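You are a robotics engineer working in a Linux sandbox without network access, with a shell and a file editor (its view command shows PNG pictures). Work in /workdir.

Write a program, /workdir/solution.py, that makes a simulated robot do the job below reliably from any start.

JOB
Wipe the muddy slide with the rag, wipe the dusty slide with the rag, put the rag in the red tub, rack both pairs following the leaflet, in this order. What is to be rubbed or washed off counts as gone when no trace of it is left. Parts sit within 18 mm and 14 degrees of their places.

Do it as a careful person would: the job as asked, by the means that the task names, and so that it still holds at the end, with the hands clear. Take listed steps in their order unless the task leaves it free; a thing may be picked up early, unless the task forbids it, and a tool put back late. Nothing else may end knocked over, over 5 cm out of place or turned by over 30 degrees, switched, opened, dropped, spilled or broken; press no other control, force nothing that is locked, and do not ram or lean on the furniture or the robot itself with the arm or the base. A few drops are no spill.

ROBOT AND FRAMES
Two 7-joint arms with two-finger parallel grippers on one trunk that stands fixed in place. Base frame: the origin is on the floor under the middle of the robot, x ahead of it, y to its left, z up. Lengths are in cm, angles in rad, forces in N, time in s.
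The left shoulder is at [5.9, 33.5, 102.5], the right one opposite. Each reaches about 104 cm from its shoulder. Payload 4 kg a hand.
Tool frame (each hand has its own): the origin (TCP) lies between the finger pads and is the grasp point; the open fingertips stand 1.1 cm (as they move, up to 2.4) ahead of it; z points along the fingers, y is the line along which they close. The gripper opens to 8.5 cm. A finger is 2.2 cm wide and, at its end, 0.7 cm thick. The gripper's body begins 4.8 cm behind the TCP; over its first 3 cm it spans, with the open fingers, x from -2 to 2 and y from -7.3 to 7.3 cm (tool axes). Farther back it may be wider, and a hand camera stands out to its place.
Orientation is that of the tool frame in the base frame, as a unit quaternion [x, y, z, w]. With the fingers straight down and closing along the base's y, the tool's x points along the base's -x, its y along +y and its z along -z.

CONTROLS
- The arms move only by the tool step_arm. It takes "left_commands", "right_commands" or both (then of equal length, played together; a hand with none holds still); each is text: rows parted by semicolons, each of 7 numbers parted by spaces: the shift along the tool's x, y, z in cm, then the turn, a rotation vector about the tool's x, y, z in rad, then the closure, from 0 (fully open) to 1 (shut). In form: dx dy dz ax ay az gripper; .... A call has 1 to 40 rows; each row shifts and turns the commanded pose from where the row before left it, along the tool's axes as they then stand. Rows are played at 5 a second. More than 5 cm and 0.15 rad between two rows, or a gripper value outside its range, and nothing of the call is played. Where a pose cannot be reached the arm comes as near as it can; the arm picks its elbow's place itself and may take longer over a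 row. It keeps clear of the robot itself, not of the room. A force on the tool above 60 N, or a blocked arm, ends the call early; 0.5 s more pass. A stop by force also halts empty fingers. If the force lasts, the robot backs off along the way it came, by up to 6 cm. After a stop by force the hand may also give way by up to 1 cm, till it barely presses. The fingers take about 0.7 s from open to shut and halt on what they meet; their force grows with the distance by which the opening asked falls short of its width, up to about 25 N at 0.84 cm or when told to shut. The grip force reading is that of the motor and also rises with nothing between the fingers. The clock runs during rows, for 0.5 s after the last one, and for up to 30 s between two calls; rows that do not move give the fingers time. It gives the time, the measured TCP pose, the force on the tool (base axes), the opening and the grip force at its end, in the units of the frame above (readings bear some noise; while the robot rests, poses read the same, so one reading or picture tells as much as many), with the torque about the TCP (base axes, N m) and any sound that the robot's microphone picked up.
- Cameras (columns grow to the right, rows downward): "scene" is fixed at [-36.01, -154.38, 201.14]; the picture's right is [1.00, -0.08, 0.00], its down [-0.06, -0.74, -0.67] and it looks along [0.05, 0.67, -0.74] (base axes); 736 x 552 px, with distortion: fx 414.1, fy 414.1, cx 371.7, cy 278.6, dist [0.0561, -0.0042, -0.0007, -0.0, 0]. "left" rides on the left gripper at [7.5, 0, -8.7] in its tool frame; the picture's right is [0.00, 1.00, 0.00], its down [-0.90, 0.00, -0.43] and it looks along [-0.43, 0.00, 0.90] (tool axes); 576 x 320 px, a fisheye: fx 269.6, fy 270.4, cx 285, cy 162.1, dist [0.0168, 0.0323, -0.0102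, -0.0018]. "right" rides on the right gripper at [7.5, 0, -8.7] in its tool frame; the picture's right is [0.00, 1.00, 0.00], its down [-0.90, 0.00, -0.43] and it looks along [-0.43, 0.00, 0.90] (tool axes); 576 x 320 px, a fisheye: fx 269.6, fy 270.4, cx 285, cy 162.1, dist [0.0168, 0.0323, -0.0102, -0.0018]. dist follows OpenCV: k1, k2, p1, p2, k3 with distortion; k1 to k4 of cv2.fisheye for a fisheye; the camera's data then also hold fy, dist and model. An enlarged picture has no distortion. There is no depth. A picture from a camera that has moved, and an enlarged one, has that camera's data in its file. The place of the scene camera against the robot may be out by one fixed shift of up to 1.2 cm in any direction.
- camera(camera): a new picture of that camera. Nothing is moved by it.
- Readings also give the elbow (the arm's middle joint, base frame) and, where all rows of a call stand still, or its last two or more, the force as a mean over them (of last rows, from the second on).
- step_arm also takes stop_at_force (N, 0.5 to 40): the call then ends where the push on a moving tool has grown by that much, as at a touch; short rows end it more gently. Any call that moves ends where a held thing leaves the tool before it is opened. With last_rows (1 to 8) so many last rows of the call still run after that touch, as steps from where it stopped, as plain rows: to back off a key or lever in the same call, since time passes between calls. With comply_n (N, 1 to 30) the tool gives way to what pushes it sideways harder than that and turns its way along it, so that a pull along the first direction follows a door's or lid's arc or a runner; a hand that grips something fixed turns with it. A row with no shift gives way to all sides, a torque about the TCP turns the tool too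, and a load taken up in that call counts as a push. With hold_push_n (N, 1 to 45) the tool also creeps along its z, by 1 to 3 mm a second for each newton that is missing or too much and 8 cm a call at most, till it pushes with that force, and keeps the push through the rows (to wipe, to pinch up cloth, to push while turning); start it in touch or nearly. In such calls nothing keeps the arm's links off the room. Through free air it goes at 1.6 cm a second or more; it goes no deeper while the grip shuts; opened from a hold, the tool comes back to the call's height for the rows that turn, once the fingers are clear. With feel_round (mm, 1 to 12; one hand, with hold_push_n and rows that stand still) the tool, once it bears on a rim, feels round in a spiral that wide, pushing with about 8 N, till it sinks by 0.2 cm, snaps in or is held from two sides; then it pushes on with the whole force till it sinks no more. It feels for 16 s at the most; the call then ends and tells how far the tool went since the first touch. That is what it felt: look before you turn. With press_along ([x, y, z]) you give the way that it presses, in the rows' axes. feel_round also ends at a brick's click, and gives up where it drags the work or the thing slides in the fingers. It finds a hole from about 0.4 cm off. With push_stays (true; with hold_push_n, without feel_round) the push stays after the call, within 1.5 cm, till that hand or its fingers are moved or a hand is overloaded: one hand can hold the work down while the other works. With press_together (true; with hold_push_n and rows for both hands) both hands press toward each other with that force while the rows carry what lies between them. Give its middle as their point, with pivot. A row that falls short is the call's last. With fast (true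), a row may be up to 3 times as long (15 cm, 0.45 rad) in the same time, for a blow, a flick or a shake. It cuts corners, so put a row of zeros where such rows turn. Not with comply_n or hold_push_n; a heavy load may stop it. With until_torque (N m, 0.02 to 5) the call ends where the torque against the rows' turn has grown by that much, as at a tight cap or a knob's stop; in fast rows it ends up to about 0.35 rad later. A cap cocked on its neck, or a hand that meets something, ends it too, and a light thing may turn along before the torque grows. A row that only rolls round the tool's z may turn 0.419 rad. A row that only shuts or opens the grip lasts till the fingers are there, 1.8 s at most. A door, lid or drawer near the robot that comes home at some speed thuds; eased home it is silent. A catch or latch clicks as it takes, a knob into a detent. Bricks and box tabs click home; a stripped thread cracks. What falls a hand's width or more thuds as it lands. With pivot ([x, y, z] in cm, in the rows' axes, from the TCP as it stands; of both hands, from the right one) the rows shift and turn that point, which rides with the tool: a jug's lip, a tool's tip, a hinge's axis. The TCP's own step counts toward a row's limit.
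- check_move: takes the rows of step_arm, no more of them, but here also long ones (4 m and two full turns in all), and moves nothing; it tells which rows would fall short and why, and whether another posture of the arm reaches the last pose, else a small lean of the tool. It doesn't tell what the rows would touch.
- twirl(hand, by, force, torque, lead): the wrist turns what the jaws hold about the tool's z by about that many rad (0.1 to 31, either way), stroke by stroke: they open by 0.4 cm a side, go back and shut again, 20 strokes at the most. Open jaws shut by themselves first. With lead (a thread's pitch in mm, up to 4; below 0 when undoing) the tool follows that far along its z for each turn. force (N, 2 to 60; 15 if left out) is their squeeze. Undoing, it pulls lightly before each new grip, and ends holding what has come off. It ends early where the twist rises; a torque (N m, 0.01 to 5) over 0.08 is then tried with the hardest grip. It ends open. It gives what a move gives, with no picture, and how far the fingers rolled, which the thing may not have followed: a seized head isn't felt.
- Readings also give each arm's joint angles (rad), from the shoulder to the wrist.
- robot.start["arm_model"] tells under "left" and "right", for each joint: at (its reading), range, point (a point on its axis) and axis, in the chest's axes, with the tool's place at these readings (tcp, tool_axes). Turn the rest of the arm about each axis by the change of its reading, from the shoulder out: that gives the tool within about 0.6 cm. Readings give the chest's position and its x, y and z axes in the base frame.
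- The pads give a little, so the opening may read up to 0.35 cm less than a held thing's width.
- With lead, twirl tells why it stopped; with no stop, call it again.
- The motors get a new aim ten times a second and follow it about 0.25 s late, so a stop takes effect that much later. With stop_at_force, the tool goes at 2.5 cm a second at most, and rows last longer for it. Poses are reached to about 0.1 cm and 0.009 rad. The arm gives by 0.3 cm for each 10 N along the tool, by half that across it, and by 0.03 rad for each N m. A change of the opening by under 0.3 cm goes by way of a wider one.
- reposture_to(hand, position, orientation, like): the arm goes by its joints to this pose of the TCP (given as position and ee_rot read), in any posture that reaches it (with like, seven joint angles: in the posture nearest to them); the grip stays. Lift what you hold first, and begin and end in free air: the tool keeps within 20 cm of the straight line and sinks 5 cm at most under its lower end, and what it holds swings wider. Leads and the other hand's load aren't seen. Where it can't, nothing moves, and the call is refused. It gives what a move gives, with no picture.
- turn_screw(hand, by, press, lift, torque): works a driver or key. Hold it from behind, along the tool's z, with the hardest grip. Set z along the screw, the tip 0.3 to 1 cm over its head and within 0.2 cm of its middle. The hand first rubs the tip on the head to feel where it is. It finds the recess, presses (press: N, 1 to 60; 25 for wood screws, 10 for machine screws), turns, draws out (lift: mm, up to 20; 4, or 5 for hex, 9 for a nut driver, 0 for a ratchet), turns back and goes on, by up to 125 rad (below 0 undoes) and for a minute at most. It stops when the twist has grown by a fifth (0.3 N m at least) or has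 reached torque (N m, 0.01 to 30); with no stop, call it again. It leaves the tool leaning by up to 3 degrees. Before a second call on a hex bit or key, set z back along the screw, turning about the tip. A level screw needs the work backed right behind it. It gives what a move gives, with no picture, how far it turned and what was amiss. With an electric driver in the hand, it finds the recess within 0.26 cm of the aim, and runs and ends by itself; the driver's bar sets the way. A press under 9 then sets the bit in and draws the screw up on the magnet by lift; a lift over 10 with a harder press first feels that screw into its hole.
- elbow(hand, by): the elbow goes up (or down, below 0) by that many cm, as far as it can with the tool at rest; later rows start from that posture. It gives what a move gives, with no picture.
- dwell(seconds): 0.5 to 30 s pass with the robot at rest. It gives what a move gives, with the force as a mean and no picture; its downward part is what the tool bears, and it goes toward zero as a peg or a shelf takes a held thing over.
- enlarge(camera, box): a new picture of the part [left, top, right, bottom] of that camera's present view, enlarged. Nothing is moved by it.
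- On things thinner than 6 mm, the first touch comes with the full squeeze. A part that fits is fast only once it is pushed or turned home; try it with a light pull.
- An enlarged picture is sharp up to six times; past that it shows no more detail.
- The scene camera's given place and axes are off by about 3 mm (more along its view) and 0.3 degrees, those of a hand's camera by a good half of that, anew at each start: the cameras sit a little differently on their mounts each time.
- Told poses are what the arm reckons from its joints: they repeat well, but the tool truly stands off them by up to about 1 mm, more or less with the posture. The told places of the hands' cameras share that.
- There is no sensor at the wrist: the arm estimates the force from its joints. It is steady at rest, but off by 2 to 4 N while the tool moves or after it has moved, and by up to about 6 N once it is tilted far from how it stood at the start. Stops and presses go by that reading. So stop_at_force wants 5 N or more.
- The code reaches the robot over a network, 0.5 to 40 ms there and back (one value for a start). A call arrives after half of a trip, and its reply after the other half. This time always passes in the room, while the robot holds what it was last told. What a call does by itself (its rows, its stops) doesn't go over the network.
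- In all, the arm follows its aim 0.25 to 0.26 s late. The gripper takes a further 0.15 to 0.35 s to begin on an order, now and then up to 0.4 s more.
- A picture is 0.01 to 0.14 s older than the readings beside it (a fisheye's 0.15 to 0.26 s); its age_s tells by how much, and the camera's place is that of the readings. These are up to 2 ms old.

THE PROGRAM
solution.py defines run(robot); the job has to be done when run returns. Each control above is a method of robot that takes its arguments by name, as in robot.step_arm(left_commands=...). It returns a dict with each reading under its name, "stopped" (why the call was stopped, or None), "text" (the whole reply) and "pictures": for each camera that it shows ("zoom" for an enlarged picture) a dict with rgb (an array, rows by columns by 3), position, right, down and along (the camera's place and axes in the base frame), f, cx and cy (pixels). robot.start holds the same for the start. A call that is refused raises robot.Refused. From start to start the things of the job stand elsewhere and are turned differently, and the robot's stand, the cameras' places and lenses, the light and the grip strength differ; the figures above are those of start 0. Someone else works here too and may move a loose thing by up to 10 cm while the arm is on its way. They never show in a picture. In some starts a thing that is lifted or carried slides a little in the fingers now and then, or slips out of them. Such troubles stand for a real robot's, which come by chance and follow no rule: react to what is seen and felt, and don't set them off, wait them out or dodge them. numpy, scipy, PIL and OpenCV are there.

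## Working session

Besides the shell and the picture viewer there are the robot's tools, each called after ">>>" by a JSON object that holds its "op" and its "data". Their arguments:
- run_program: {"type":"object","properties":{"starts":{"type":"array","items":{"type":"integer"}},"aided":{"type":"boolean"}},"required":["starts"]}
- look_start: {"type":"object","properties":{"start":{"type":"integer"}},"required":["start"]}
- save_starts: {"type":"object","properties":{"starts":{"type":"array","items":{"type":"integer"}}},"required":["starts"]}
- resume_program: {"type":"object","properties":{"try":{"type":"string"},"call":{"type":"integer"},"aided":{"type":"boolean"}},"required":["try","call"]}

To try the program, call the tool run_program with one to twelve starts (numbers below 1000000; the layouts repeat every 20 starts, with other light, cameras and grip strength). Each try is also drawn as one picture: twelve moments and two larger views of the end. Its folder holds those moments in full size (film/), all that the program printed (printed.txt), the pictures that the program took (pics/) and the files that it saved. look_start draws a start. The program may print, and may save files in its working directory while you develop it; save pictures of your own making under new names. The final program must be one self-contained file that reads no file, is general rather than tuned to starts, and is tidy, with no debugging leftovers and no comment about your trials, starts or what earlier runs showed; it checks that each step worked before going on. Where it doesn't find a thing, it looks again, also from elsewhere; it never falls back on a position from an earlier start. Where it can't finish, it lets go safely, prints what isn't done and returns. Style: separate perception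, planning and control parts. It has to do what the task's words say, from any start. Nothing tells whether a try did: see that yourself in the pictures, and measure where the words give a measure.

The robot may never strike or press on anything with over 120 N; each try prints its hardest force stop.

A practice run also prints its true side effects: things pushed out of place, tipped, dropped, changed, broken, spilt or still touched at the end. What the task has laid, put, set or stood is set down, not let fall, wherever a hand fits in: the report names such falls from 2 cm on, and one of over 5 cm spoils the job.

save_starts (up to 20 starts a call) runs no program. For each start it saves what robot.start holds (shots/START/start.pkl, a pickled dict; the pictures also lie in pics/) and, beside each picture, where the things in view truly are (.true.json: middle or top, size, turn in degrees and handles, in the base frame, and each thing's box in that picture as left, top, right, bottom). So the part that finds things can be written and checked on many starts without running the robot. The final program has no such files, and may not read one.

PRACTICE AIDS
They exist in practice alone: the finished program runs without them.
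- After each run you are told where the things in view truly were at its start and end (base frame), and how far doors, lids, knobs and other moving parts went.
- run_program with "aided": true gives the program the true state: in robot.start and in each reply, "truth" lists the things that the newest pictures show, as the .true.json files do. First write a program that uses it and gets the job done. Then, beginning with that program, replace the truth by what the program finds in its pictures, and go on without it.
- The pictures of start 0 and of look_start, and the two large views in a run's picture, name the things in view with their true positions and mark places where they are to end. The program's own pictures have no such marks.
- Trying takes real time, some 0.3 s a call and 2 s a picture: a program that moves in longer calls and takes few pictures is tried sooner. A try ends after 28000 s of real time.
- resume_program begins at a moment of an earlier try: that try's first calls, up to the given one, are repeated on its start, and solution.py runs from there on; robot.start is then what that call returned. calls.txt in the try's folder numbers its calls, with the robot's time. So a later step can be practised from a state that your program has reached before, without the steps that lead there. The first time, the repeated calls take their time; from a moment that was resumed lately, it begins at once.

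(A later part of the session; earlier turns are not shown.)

>>> {"op": "run_program", "data": {"starts": [1,2,3,6,8,9,10,11,13,14,15,16], "aided": true}}

```text
start 1: the program ran to its end; ended at 289 s after 169 calls; force stops 0; side effects: none; picture: runs/009_start1/film.png
truly, at the start (base frame, cm): rag middle [55.2, -28.6, 74.6], its own corners [[44.7, -19.5, 74.1], [45.0, -37.3, 74.1], [65.9, -33.2, 74.1], [65.1, -23.1, 74.1]], 74% lying open; muddy slide middle [52.0, -3.3, 76.8], turned 3.0 degrees; dusty slide middle [54.8, 16.8, 76.8], turned -1.0 degrees; tub top [76.5, -32.0, 74.4], turned -90.0 degrees; left small clog middle [55.8, 7.1, 76.6], turned 177.0 degrees; right small clog middle [55.5, -14.4, 76.6], turned 180.0 degrees; bamboo slat middle [55.7, -44.9, 74.4], turned -90.0 degrees; bamboo post middle [72.0, -47.6, 82.9], turned -90.0 degrees; bamboo slat middle [55.7, -50.2, 74.4], turned -90.0 degrees; red tub middle [76.5, -32.0, 76.0], turned -90.0 degrees; bamboo post middle [72.0, -53.2, 82.9], turned -90.0 degrees; bamboo slat middle [55.8, -55.5, 74.4], turned -90.0 degrees; heel cushion middle [67.0, 31.3, 74.4], turned 90.0 degrees
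truly, at the end (base frame, cm): rag middle [77.0, -32.5, 76.2], its own corners [[71.5, -26.3, 74.6], [73.5, -35.6, 74.7], [78.9, -37.7, 74.5], [80.3, -29.4, 75.0]], 34% lying open; muddy slide middle [74.8, 11.1, 81.4], turned -3.0 degrees; dusty slide middle [74.7, 2.9, 81.4], turned 3.0 degrees; tub top [76.5, -32.0, 74.4], turned -90.0 degrees; left small clog middle [75.0, -5.9, 81.2], turned 0.0 degrees; right small clog middle [75.1, -13.8, 81.2], turned 0.0 degrees; bamboo slat middle [55.7, -44.9, 74.4], turned -90.0 degrees; bamboo slat middle [55.7, -50.2, 74.4], turned -90.0 degrees; bamboo post middle [72.0, -47.6, 82.9], turned -90.0 degrees; bamboo slat middle [55.8, -55.5, 74.4], turned -90.0 degrees; bamboo post middle [72.0, -53.2, 82.9], turned -90.0 degrees; bamboo slat middle [55.9, -60.8, 74.4], turned -90.0 degrees; bamboo post middle [72.0, -58.8, 82.9], turned -90.0 degrees; heel cushion middle [67.0, 31.3, 74.4], turned 90.0 degrees; bamboo slat middle [56.0, -66.1, 74.4], turned -90.0 degrees; right sandal sole middle [72.5, 48.2, 75.4], turned 0.0 degrees
The job is done.
t 288.7 calls 169

start 2: the program ran to its end; ended at 283 s after 169 calls; force stops 0; side effects: none; picture: runs/009_start2/film.png
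truly, at the start (base frame, cm): rag middle [50.2, -18.6, 74.6], its own corners [[39.7, -9.5, 74.1], [40.0, -27.3, 74.1], [60.9, -23.2, 74.1], [60.1, -13.1, 74.1]], 74% lying open; muddy slide middle [49.3, 6.0, 76.8], turned 3.0 degrees; dusty slide middle [47.2, 26.0, 76.8], turned -2.0 degrees; tub top [71.5, -22.0, 74.4], turned -90.0 degrees; left small clog middle [48.8, 15.9, 76.6], turned -179.0 degrees; right small clog middle [51.0, -2.6, 76.6], turned -180.0 degrees; bamboo slat middle [50.7, -34.9, 74.4], turned -90.0 degrees
truly, at the end (base frame, cm): rag middle [72.0, -22.7, 76.3], its own corners [[63.9, -20.8, 76.1], [68.1, -27.1, 74.7], [75.8, -25.2, 74.5], [74.4, -19.6, 74.5]], 32% lying open; muddy slide middle [69.7, 21.1, 81.4], turned 0.0 degrees; dusty slide middle [69.7, 12.6, 81.4], turned 0.0 degrees; tub top [71.5, -22.0, 74.4], turned -90.0 degrees; left small clog middle [69.9, 4.2, 81.2], turned 0.0 degrees; right small clog middle [69.8, -3.7, 81.2], turned 0.0 degrees; bamboo post middle [67.0, -43.2, 82.9], turned -90.0 degrees; bamboo post middle [67.0, -48.8, 82.9], turned -90.0 degrees; bamboo post middle [67.0, -37.6, 82.9], turned -90.0 degrees; bamboo slat middle [50.8, -45.5, 74.4], turned -90.0 degrees; bamboo slat middle [50.7, -40.2, 74.4], turned -90.0 degrees; bamboo post middle [67.0, -54.4, 82.9], turned -90.0 degrees; bamboo slat middle [50.9, -50.8, 74.4], turned -90.0 degrees; bamboo slat middle [50.7, -34.9, 74.4], turned -90.0 degrees; bamboo slat middle [51.0, -56.1, 74.4], turned -90.0 degrees; heel cushion middle [62.0, 41.3, 74.4], turned 90.0 degrees
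The job is done.
t 282.9 calls 169

start 3: the program ran to its end; ended at 292 s after 173 calls; force stops 0; side effects: none; picture: runs/009_start3/film.png
truly, at the start (base frame, cm): rag middle [55.2, -23.6, 74.6], its own corners [[44.7, -14.5, 74.1], [45.0, -32.3, 74.1], [65.9, -28.2, 74.1], [65.1, -18.1, 74.1]], 74% lying open; muddy slide middle [55.7, 1.9, 76.8], turned -1.0 degrees; dusty slide middle [55.1, 21.9, 76.8], turned 0.0 degrees; tub top [76.5, -27.0, 74.4], turned -90.0 degrees; left small clog middle [52.1, 11.8, 76.6], turned -173.0 degrees; right small clog middle [52.6, -8.9, 76.6], turned -171.0 degrees
truly, at the end (base frame, cm): rag middle [77.4, -27.8, 76.6], its own corners [[73.4, -28.0, 74.6], [72.1, -30.7, 74.5], [79.2, -30.9, 74.5], [80.5, -26.5, 74.5]], 26% lying open; muddy slide middle [74.8, 16.3, 81.4], turned -1.0 degrees; dusty slide middle [74.7, 7.4, 81.4], turned 0.0 degrees; tub top [76.5, -27.0, 74.4], turned -90.0 degrees; left small clog middle [74.4, -0.7, 81.2], turned 1.0 degrees; right small clog middle [75.0, -8.6, 81.2], turned 1.0 degrees; bamboo slat middle [55.7, -45.2, 74.4], turned -90.0 degrees; bamboo slat middle [55.6, -39.9, 74.4], turned -90.0 degrees; bamboo slat middle [55.8, -50.5, 74.4], turned -90.0 degrees; bamboo post middle [72.0, -42.6, 82.9], turned -90.0 degrees; bamboo post middle [72.0, -48.2, 82.9], turned -90.0 degrees; bamboo slat middle [55.9, -55.8, 74.4], turned -90.0 degrees; bamboo post middle [72.0, -53.8, 82.9], turned -90.0 degrees; bamboo slat middle [56.0, -61.1, 74.4], turned -90.0 degrees; bamboo post middle [72.0, -59.4, 82.9], turned -90.0 degrees; heel cushion middle [67.0, 36.3, 74.4], turned 90.0 degrees
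The job is done.
t 292.0 calls 173

start 6: the program ran to its end; ended at 280 s after 175 calls; force stops 0; side effects: none; picture: runs/009_start6/film.png
truly, at the start (base frame, cm): rag middle [45.2, -13.6, 74.6], its own corners [[34.7, -4.5, 74.1], [35.0, -22.3, 74.1], [55.9, -18.2, 74.1], [55.1, -8.1, 74.1]], 74% lying open; muddy slide middle [44.6, 11.7, 76.8], turned -3.0 degrees; dusty slide middle [44.2, 31.4, 76.8], turned -3.0 degrees; tub top [66.5, -17.0, 74.4], turned -90.0 degrees; left small clog middle [44.0, 21.5, 76.6], turned 179.0 degrees; right small clog middle [43.2, 1.9, 76.6], turned -174.0 degrees; heel cushion middle [57.0, 46.3, 74.4], turned 90.0 degrees; ball cushion middle [64.5, 46.3, 74.4], turned 90.0 degrees; right footbed middle [62.5, 53.8, 74.4], turned 0.0 degrees; heel cup middle [76.3, 47.8, 76.5], turned 0.0 degrees; right sandal sole middle [62.5, 63.2, 75.4], turned 0.0 degrees; bamboo sandal stand middle [66.0, 13.5, 79.0], turned -90.0 degrees; bamboo slat middle [45.6, -29.9, 74.4], turned -90.0 degrees; toe strap middle [77.9, 57.0, 76.2], turned 0.0 degrees; red tub middle [66.5, -17.0, 76.0], turned -90.0 degrees; bamboo post middle [62.0, -32.6, 82.9], turned -90.0 degrees
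truly, at the end (base frame, cm): rag middle [66.3, -17.9, 76.3], its own corners [[61.2, -15.3, 74.8], [59.8, -21.8, 74.5], [70.7, -20.2, 74.5], [71.0, -13.5, 74.8]], 30% lying open; muddy slide middle [64.6, 26.1, 81.4], turned 0.0 degrees; dusty slide middle [64.5, 18.2, 81.4], turned 1.0 degrees; tub top [66.5, -17.0, 74.4], turned -90.0 degrees; left small clog middle [64.9, 9.5, 81.2], turned 0.0 degrees; right small clog middle [64.8, 1.3, 81.2], turned 0.0 degrees; bamboo post middle [62.0, -43.8, 82.9], turned -90.0 degrees; bamboo post middle [62.0, -49.4, 82.9], turned -90.0 degrees; bamboo post middle [62.0, -38.2, 82.9], turned -90.0 degrees; bamboo post middle [62.0, -32.6, 82.9], turned -90.0 degrees; bamboo slat middle [45.9, -45.8, 74.4], turned -90.0 degrees; bamboo slat middle [45.8, -40.5, 74.4], turned -90.0 degrees; heel cushion middle [57.0, 46.3, 74.4], turned 90.0 degrees; bamboo slat middle [46.0, -51.1, 74.4], turned -90.0 degrees; bamboo slat middle [45.7, -35.2, 74.4], turned -90.0 degrees; post holder middle [62.0, -41.0, 75.2], turned -90.0 degrees
The job is done.
t 279.7 calls 175

start 8: the program ran to its end; ended at 371 s after 243 calls; force stops 0; side effects: none; picture: runs/009_start8/film.png
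truly, at the start (base frame, cm): rag middle [50.2, -13.6, 74.6], its own corners [[39.7, -4.5, 74.1], [40.0, -22.3, 74.1], [60.9, -18.2, 74.1], [60.1, -8.1, 74.1]], 74% lying open; muddy slide middle [49.9, 10.0, 76.8], turned 0.0 degrees; dusty slide middle [42.3, 36.8, 76.8], turned -21.0 degrees; tub top [71.5, -17.0, 74.4], turned -90.0 degrees; left small clog middle [50.0, 19.8, 76.6], turned 179.0 degrees; right small clog middle [48.1, 0.5, 76.6], turned -175.0 degrees; heel cushion middle [62.0, 46.3, 74.4], turned 90.0 degrees; ball cushion middle [69.5, 46.3, 74.4], turned 90.0 degrees; right footbed middle [67.6, 53.8, 74.4], turned 0.0 degrees; bamboo sandal stand middle [71.0, 13.5, 79.0], turned -90.0 degrees; bamboo slat middle [50.6, -29.9, 74.4], turned -90.0 degrees; heel cup middle [81.3, 47.8, 76.5], turned 0.0 degrees
truly, at the end (base frame, cm): rag middle [71.6, -17.6, 76.5], its own corners [[68.0, -17.0, 74.5], [67.5, -19.3, 74.5], [70.6, -21.4, 74.5], [76.2, -17.3, 74.5]], 28% lying open; muddy slide middle [69.8, 26.2, 81.4], turned -1.0 degrees; dusty slide middle [69.9, 18.1, 81.4], turned -1.0 degrees; tub top [71.5, -17.0, 74.4], turned -90.0 degrees; left small clog middle [69.8, 10.4, 81.2], turned 0.0 degrees; right small clog middle [69.8, 0.9, 81.2], turned -1.0 degrees; bamboo post middle [67.0, -43.8, 82.9], turned -90.0 degrees; bamboo post middle [67.0, -49.4, 82.9], turned -90.0 degrees; bamboo post middle [67.0, -38.2, 82.9], turned -90.0 degrees; bamboo slat middle [50.9, -45.8, 74.4], turned -90.0 degrees; bamboo slat middle [50.8, -40.5, 74.4], turned -90.0 degrees; bamboo slat middle [51.0, -51.1, 74.4], turned -90.0 degrees; bamboo post middle [67.0, -32.6, 82.9], turned -90.0 degrees; bamboo slat middle [50.7,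 -35.2, 74.4], turned -90.0 degrees; heel cushion middle [62.0, 46.3, 74.4], turned 90.0 degrees; bamboo slat middle [50.6, -29.9, 74.4], turned -90.0 degrees
While trying to rack the right clog: the shoe slipped out of the left hand
While trying to rack the right clog: the clog has moved
While trying to rack the right clog: the shoe slipped out of the left hand
Not done: rack the right clog; check the result
t 371.3 calls 243

start 9: the program ran to its end; ended at 290 s after 164 calls; force stops 0; side effects: none; picture: runs/009_start9/film.png
truly, at the start (base frame, cm): rag middle [55.2, -8.6, 74.6], its own corners [[44.7, 0.5, 74.1], [45.0, -17.3, 74.1], [65.9, -13.2, 74.1], [65.1, -3.1, 74.1]], 74% lying open; muddy slide middle [53.6, 15.5, 76.8], turned 0.0 degrees; dusty slide middle [55.8, 36.0, 76.8], turned -5.0 degrees; tub top [76.5, -12.0, 74.4], turned -90.0 degrees; left small clog middle [51.6, 24.6, 76.6], turned -177.0 degrees; right small clog middle [54.3, 6.5, 76.6], turned 178.0 degrees; heel cushion middle [67.0, 51.3, 74.4], turned 90.0 degrees
truly, at the end (base frame, cm): rag middle [78.6, -11.9, 76.8], its own corners [[77.8, -7.1, 76.4], [73.3, -12.6, 74.7], [80.1, -14.0, 74.5], [80.8, -8.7, 74.7]], 26% lying open; muddy slide middle [74.9, 30.9, 81.4], turned 1.0 degrees; dusty slide middle [74.7, 22.5, 81.4], turned 1.0 degrees; tub top [76.5, -12.0, 74.4], turned -90.0 degrees; left small clog middle [74.8, 14.6, 81.2], turned -1.0 degrees; right small clog middle [74.7, 6.2, 81.2], turned 0.0 degrees; bamboo slat middle [56.0, -46.1, 74.4], turned -90.0 degrees; bamboo slat middle [55.9, -40.8, 74.4], turned -90.0 degrees; bamboo slat middle [55.8, -35.5, 74.4], turned -90.0 degrees; bamboo post middle [72.0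, -44.4, 82.9], turned -90.0 degrees; bamboo post middle [72.0, -38.8, 82.9], turned -90.0 degrees; bamboo slat middle [55.7, -30.2, 74.4], turned -90.0 degrees; bamboo post middle [72.0, -33.2, 82.9], turned -90.0 degrees; heel cushion middle [67.0, 51.3, 74.4], turned 90.0 degrees; top rail middle [49.7, -66.5, 75.5], turned -90.0 degrees; bamboo slat middle [55.6, -24.9, 74.4], turned -90.0 degrees
The job is done.
t 289.8 calls 164

start 10: the program ran to its end; ended at 308 s after 182 calls; force stops 0; side effects: none; picture: runs/009_start10/film.png
truly, at the start (base frame, cm): rag middle [50.2, -13.6, 74.6], its own corners [[39.7, -4.5, 74.1], [40.0, -22.3, 74.1], [60.9, -18.2, 74.1], [60.1, -8.1, 74.1]], 74% lying open; muddy slide middle [48.2, 11.5, 76.8], turned 1.0 degrees; dusty slide middle [48.6, 34.3, 76.8], turned 159.0 degrees; tub top [71.5, -17.0, 74.4], turned -90.0 degrees; left small clog middle [48.0, 20.9, 76.6], turned 178.0 degrees; right small clog middle [50.7, 2.2, 76.6], turned -177.0 degrees; red tub middle [71.5, -17.0, 76.0], turned -90.0 degrees; bamboo post middle [67.0, -32.6, 82.9], turned -90.0 degrees; bamboo slat middle [50.6, -29.9, 74.4], turned -90.0 degrees; bamboo sandal stand middle [71.0, 13.5, 79.0], turned -90.0 degrees; bamboo post middle [67.0, -38.2, 82.9], turned -90.0 degrees; heel cushion middle [62.0, 46.3, 74.4], turned 90.0 degrees; bamboo slat middle [50.7, -35.2, 74.4], turned -90.0 degrees; bamboo slat middle [50.8, -40.5, 74.4], turned -90.0 degrees; ball cushion middle [69.5, 46.3, 74.4], turned 90.0 degrees; bamboo post middle [67.0, -43.8, 82.9], turned -90.0 degrees
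truly, at the end (base frame, cm): rag middle [72.0, -18.2, 76.0], its own corners [[66.7, -17.4, 74.5], [68.9, -19.0, 74.6], [72.7, -22.3, 74.5], [76.2, -16.1, 74.8]], 33% lying open; muddy slide middle [69.6, 26.2, 81.4], turned 0.0 degrees; dusty slide middle [70.0, 17.9, 81.4], turned 0.0 degrees; tub top [71.5, -17.0, 74.4], turned -90.0 degrees; left small clog middle [69.7, 9.2, 81.2], turned 0.0 degrees; right small clog middle [69.9, 1.3, 81.2], turned -1.0 degrees; bamboo post middle [67.0, -43.8, 82.9], turned -90.0 degrees; bamboo post middle [67.0, -49.4, 82.9], turned -90.0 degrees; bamboo post middle [67.0, -38.2, 82.9], turned -90.0 degrees; bamboo slat middle [50.9, -45.8, 74.4], turned -90.0 degrees; bamboo slat middle [50.8, -40.5, 74.4], turned -90.0 degrees; bamboo slat middle [51.0, -51.1, 74.4], turned -90.0 degrees; bamboo post middle [67.0, -32.6, 82.9], turned -90.0 degrees; bamboo slat middle [50.7, -35.2, 74.4], turned -90.0 degrees; heel cushion middle [62.0, 46.3, 74.4], turned 90.0 degrees; bamboo slat middle [50.6, -29.9, 74.4], turned -90.0 degrees
While trying to rack the right clog: the shoe slipped out of the left hand
While trying to rack the right clog: the clog has moved
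The job is done.
t 307.5 calls 182

start 11: the program ran to its end; ended at 349 s after 222 calls; force stops 0; side effects: none; picture: runs/009_start11/film.png
truly, at the start (base frame, cm): rag middle [50.2, -28.6, 74.6], its own corners [[39.7, -19.5, 74.1], [40.0, -37.3, 74.1], [60.9, -33.2, 74.1], [60.1, -23.1, 74.1]], 74% lying open; muddy slide middle [50.1, -4.1, 76.8], turned 0.0 degrees; dusty slide middle [44.4, 20.0, 76.8], turned -70.0 degrees; tub top [71.5, -32.0, 74.4], turned -90.0 degrees; left small clog middle [48.3, 4.8, 76.6], turned 176.0 degrees; right small clog middle [49.5, -14.4, 76.6], turned -178.0 degrees; red tub middle [71.5, -32.0, 76.0], turned -90.0 degrees; bamboo sandal stand middle [71.0, -1.5, 79.0], turned -90.0 degrees; bamboo slat middle [50.6, -44.9, 74.4], turned -90.0 degrees; bamboo post middle [67.0, -47.6, 82.9], turned -90.0 degrees; heel cushion middle [62.0, 31.3, 74.4], turned 90.0 degrees; bamboo slat middle [50.7, -50.2, 74.4], turned -90.0 degrees; bamboo post middle [67.0, -53.2, 82.9], turned -90.0 degrees; ball cushion middle [69.5, 31.3, 74.4], turned 90.0 degrees
truly, at the end (base frame, cm): rag middle [72.0, -32.9, 76.1], its own corners [[67.7, -31.0, 74.5], [68.0, -36.6, 74.6], [72.0, -37.6, 75.3], [78.0, -26.6, 74.6]], 31% lying open; muddy slide middle [69.4, 10.9, 81.4], turned 1.0 degrees; dusty slide middle [69.6, 2.8, 81.4], turned 1.0 degrees; tub top [71.5, -32.0, 74.4], turned -90.0 degrees; left small clog middle [70.5, -5.5, 81.2], turned -1.0 degrees; right small clog middle [70.0, -13.8, 81.2], turned 0.0 degrees; bamboo post middle [67.0, -47.6, 82.9], turned -90.0 degrees; bamboo slat middle [50.6, -44.9, 74.4], turned -90.0 degrees; bamboo post middle [67.0, -53.2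, 82.9], turned -90.0 degrees; bamboo slat middle [50.7, -50.2, 74.4], turned -90.0 degrees; bamboo slat middle [50.8, -55.5, 74.4], turned -90.0 degrees; bamboo post middle [67.0, -58.8, 82.9], turned -90.0 degrees; bamboo slat middle [50.9, -60.8, 74.4], turned -90.0 degrees; right sandal sole middle [67.5, 48.2, 75.4], turned 0.0 degrees; bamboo post middle [67.0, -64.4, 82.9], turned -90.0 degrees; heel cushion middle [62.0, 31.3, 74.4], turned 90.0 degrees
While trying to rack the left clog: the fingers did not close across the clog
While trying to rack the left clog: the clog has moved
The job is done.
t 348.8 calls 222

start 13: the program ran to its end; ended at 301 s after 178 calls; force stops 0; side effects: none; picture: runs/009_start13/film.png
truly, at the start (base frame, cm): rag middle [50.2, -8.6, 74.6], its own corners [[39.7, 0.5, 74.1], [40.0, -17.3, 74.1], [60.9, -13.2, 74.1], [60.1, -3.1, 74.1]], 74% lying open; muddy slide middle [50.6, 16.4, 76.8], turned -1.0 degrees; dusty slide middle [47.3, 36.1, 76.8], turned -6.0 degrees; tub top [71.5, -12.0, 74.4], turned -90.0 degrees; left small clog middle [49.0, 26.5, 76.6], turned 178.0 degrees; right small clog middle [51.2, 7.1, 76.6], turned -179.0 degrees; heel cushion middle [62.0, 51.3, 74.4], turned 90.0 degrees; right footbed middle [67.5, 58.8, 74.4], turned 0.0 degrees; right sandal sole middle [67.5, 68.2, 75.4], turned 0.0 degrees; ball cushion middle [69.5, 51.3, 74.4], turned 90.0 degrees; bamboo slat middle [50.6, -24.9, 74.4], turned -90.0 degrees; bamboo slat middle [50.7, -30.2, 74.4], turned -90.0 degrees; heel cup middle [81.3, 52.8, 76.5], turned 0.0 degrees; bamboo post middle [67.0, -27.6, 82.9], turned -90.0 degrees
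truly, at the end (base frame, cm): rag middle [71.3, -12.8, 76.4], its own corners [[66.6, -7.3, 74.5], [63.9, -15.6, 74.5], [69.1, -17.4, 74.5], [75.8, -11.3, 75.1]], 32% lying open; muddy slide middle [69.6, 31.1, 81.4], turned 0.0 degrees; dusty slide middle [69.9, 23.2, 81.4], turned 0.0 degrees; tub top [71.5, -12.0, 74.4], turned -90.0 degrees; left small clog middle [69.8, 14.3, 81.2], turned -3.0 degrees; right small clog middle [69.7, 6.2, 81.2], turned 0.0 degrees; bamboo post middle [67.0, -44.4, 82.9], turned -90.0 degrees; bamboo post middle [67.0, -38.8, 82.9], turned -90.0 degrees; bamboo slat middle [51.0, -46.1, 74.4], turned -90.0 degrees; bamboo slat middle [50.9, -40.8, 74.4], turned -90.0 degrees; bamboo post middle [67.0, -33.2, 82.9], turned -90.0 degrees; bamboo slat middle [50.8, -35.5, 74.4], turned -90.0 degrees; heel cushion middle [62.0, 51.3, 74.4], turned 90.0 degrees; bamboo slat middle [50.7, -30.2, 74.4], turned -90.0 degrees; bamboo post middle [67.0, -27.6, 82.9], turned -90.0 degrees; post holder middle [67.0, -36.0, 75.2], turned -90.0 degrees
While trying to rack the right clog: the shoe slipped out of the left hand
While trying to rack the right clog: the clog has moved
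The job is done.
t 300.9 calls 178

start 14: the program ran to its end; ended at 295 s after 171 calls; force stops 0; side effects: none; picture: runs/009_start14/film.png
truly, at the start (base frame, cm): rag middle [50.2, -23.6, 74.6], its own corners [[39.7, -14.5, 74.1], [40.0, -32.3, 74.1], [60.9, -28.2, 74.1], [60.1, -18.1, 74.1]], 74% lying open; muddy slide middle [50.8, 0.8, 76.8], turned 5.0 degrees; dusty slide middle [48.6, 21.4, 76.8], turned -4.0 degrees; tub top [71.5, -27.0, 74.4], turned -90.0 degrees; left small clog middle [48.4, 11.4, 76.6], turned -170.0 degrees; right small clog middle [51.5, -10.0, 76.6], turned -177.0 degrees; heel cushion middle [62.0, 36.3, 74.4], turned 90.0 degrees; ball cushion middle [69.5, 36.3, 74.4], turned 90.0 degrees; bamboo slat middle [50.7, -39.9, 74.4], turned -90.0 degrees; right footbed middle [67.5, 43.8, 74.4], turned 0.0 degrees; bamboo post middle [67.0, -42.6, 82.9], turned -90.0 degrees; bamboo slat middle [50.7, -45.2, 74.4], turned -90.0 degrees; red tub middle [71.5, -27.0, 76.0], turned -90.0 degrees; right sandal sole middle [67.5, 53.2, 75.4], turned 0.0 degrees
truly, at the end (base frame, cm): rag middle [72.6, -27.0, 76.4], its own corners [[65.3, -25.5, 75.0], [67.1, -34.8, 75.2], [76.1, -28.7, 74.5], [77.7, -23.3, 74.5]], 31% lying open; muddy slide middle [69.7, 16.3, 81.4], turned 0.0 degrees; dusty slide middle [69.7, 7.5, 81.4], turned 1.0 degrees; tub top [71.5, -27.0, 74.4], turned -90.0 degrees; left small clog middle [69.8, -1.0, 81.2], turned 0.0 degrees; right small clog middle [70.5, -8.9, 81.2], turned -2.0 degrees; bamboo post middle [67.0, -42.6, 82.9], turned -90.0 degrees; bamboo post middle [67.0, -48.2, 82.9], turned -90.0 degrees; bamboo slat middle [50.7, -45.2, 74.4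], turned -90.0 degrees; bamboo post middle [67.0, -53.8, 82.9], turned -90.0 degrees; bamboo slat middle [50.7, -39.9, 74.4], turned -90.0 degrees; bamboo slat middle [50.8, -50.5, 74.4], turned -90.0 degrees; bamboo slat middle [50.9, -55.8, 74.4], turned -90.0 degrees; bamboo post middle [67.0, -59.4, 82.9], turned -90.0 degrees; heel cushion middle [62.0, 36.3, 74.4], turned 90.0 degrees; bamboo slat middle [51.0, -61.1, 74.4], turned -90.0 degrees
The job is done.
t 295.4 calls 171

start 15: the program ran to its end; ended at 294 s after 169 calls; force stops 0; side effects: none; picture: runs/009_start15/film.png
truly, at the start (base frame, cm): rag middle [55.2, -23.6, 74.6], its own corners [[44.7, -14.5, 74.1], [45.0, -32.3, 74.1], [65.9, -28.2, 74.1], [65.1, -18.1, 74.1]], 74% lying open; muddy slide middle [52.9, 0.1, 76.8], turned -2.0 degrees; dusty slide middle [56.7, 27.7, 76.8], turned -74.0 degrees; tub top [76.5, -27.0, 74.4], turned -90.0 degrees; left small clog middle [55.9, 12.6, 76.6], turned -178.0 degrees; right small clog middle [51.6, -8.8, 76.6], turned -178.0 degrees; bamboo slat middle [55.7, -39.9, 74.4], turned -90.0 degrees
truly, at the end (base frame, cm): rag middle [76.9, -28.6, 76.5], its own corners [[71.2, -28.7, 74.5], [71.6, -35.1, 75.5], [76.0, -33.1, 74.6], [79.6, -25.9, 75.0]], 32% lying open; muddy slide middle [74.7, 16.2, 81.4], turned -1.0 degrees; dusty slide middle [74.7, 7.9, 81.4], turned -1.0 degrees; tub top [76.5, -27.0, 74.4], turned -90.0 degrees; left small clog middle [74.5, -0.7, 81.2], turned 1.0 degrees; right small clog middle [74.8, -8.8, 81.2], turned 1.0 degrees; bamboo slat middle [55.7, -45.2, 74.4], turned -90.0 degrees; bamboo slat middle [55.7, -39.9, 74.4], turned -90.0 degrees; bamboo slat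 middle [55.8, -50.5, 74.4], turned -90.0 degrees; bamboo post middle [72.0, -42.6, 82.9], turned -90.0 degrees; bamboo post middle [72.0, -48.2, 82.9], turned -90.0 degrees; bamboo slat middle [55.9, -55.8, 74.4], turned -90.0 degrees; bamboo post middle [72.0, -53.8, 82.9], turned -90.0 degrees; bamboo slat middle [56.0, -61.1, 74.4], turned -90.0 degrees; bamboo post middle [72.0, -59.4, 82.9], turned -90.0 degrees; heel cushion middle [67.0, 36.3, 74.4], turned 90.0 degrees
The job is done.
t 294.4 calls 169

start 16: the program ran to its end; ended at 394 s after 246 calls; force stops 0; side effects: none; picture: runs/009_start16/film.png
truly, at the start (base frame, cm): rag middle [55.2, -23.6, 74.6], its own corners [[44.7, -14.5, 74.1], [45.0, -32.3, 74.1], [65.9, -28.2, 74.1], [65.1, -18.1, 74.1]], 74% lying open; muddy slide middle [53.1, 1.0, 76.8], turned 8.0 degrees; dusty slide middle [53.9, 20.9, 76.8], turned 6.0 degrees; tub top [76.5, -27.0, 74.4], turned -90.0 degrees; left small clog middle [55.7, 11.0, 76.6], turned -178.0 degrees; right small clog middle [52.8, -10.1, 76.6], turned 177.0 degrees; bamboo slat middle [55.6, -39.9, 74.4], turned -90.0 degrees
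truly, at the end (base frame, cm): rag middle [75.7, -27.8, 75.9], its own corners [[73.7, -30.4, 74.5], [73.6, -32.6, 74.7], [83.9, -30.5, 74.5], [74.8, -24.3, 74.8]], 38% lying open; muddy slide middle [74.8, 15.9, 81.4], turned -2.0 degrees; dusty slide middle [74.4, 7.9, 81.4], turned 0.0 degrees; tub top [76.5, -27.0, 74.4], turned -90.0 degrees; left small clog middle [74.4, -0.5, 81.2], turned -1.0 degrees; right small clog middle [74.7, -8.8, 81.2], turned -1.0 degrees; bamboo slat middle [55.7, -45.2, 74.4], turned -90.0 degrees; bamboo slat middle [55.6, -39.9, 74.4], turned -90.0 degrees; bamboo slat middle [55.8, -50.5, 74.4], turned -90.0 degrees; bamboo post middle [72.0, -42.6, 82.9], turned -90.0 degrees; bamboo post middle [72.0, -48.2, 82.9], turned -90.0 degrees; bamboo slat middle [55.9, -55.8, 74.4], turned -90.0 degrees; bamboo post middle [72.0, -53.8, 82.9], turned -90.0 degrees; bamboo slat middle [56.0, -61.1, 74.4], turned -90.0 degrees; bamboo post middle [72.0, -59.4, 82.9], turned -90.0 degrees; heel cushion middle [67.0, 36.3, 74.4], turned 90.0 degrees
While trying to rack the right clog: the clog has moved
While trying to rack the right clog: the clog has moved
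While trying to rack the right clog: the shoe slipped out of the right hand
While trying to rack the right clog: the clog has moved
While trying to rack the right clog: the shoe slipped out of the right hand
While trying to rack the right clog: the clog has moved
The job is done.
t 393.8 calls 246
```

```bash
cd /workdir; ls; ls dev; wc -l dev/*.py
```

```text
__pycache__
dev
dump.py
pics
runs
shots
solution.py
start0
a_head.py
b_perception.py
base.py
build.sh
c_planning.py
core.py
d_control.py
e_task.py
geo.py
leaf.py
lg.sh
mont.py
off.py
t1.py
t2.py
t3.py
t4.py
t5.py
t6.py
t7.py
t8.py
z_debug.py
   144 dev/a_head.py
   488 dev/b_perception.py
    63 dev/base.py
   240 dev/c_planning.py
  1454 dev/core.py
   155 dev/d_control.py
   427 dev/e_task.py
    24 dev/geo.py
    12 dev/leaf.py
    11 dev/mont.py
    47 dev/off.py
    17 dev/t1.py
     9 dev/t2.py
    26 dev/t3.py
    31 dev/t4.py
    18 dev/t5.py
    25 dev/t6.py
    13 dev/t7.py
    11 dev/t8.py
    86 dev/z_debug.py
  3301 total
```

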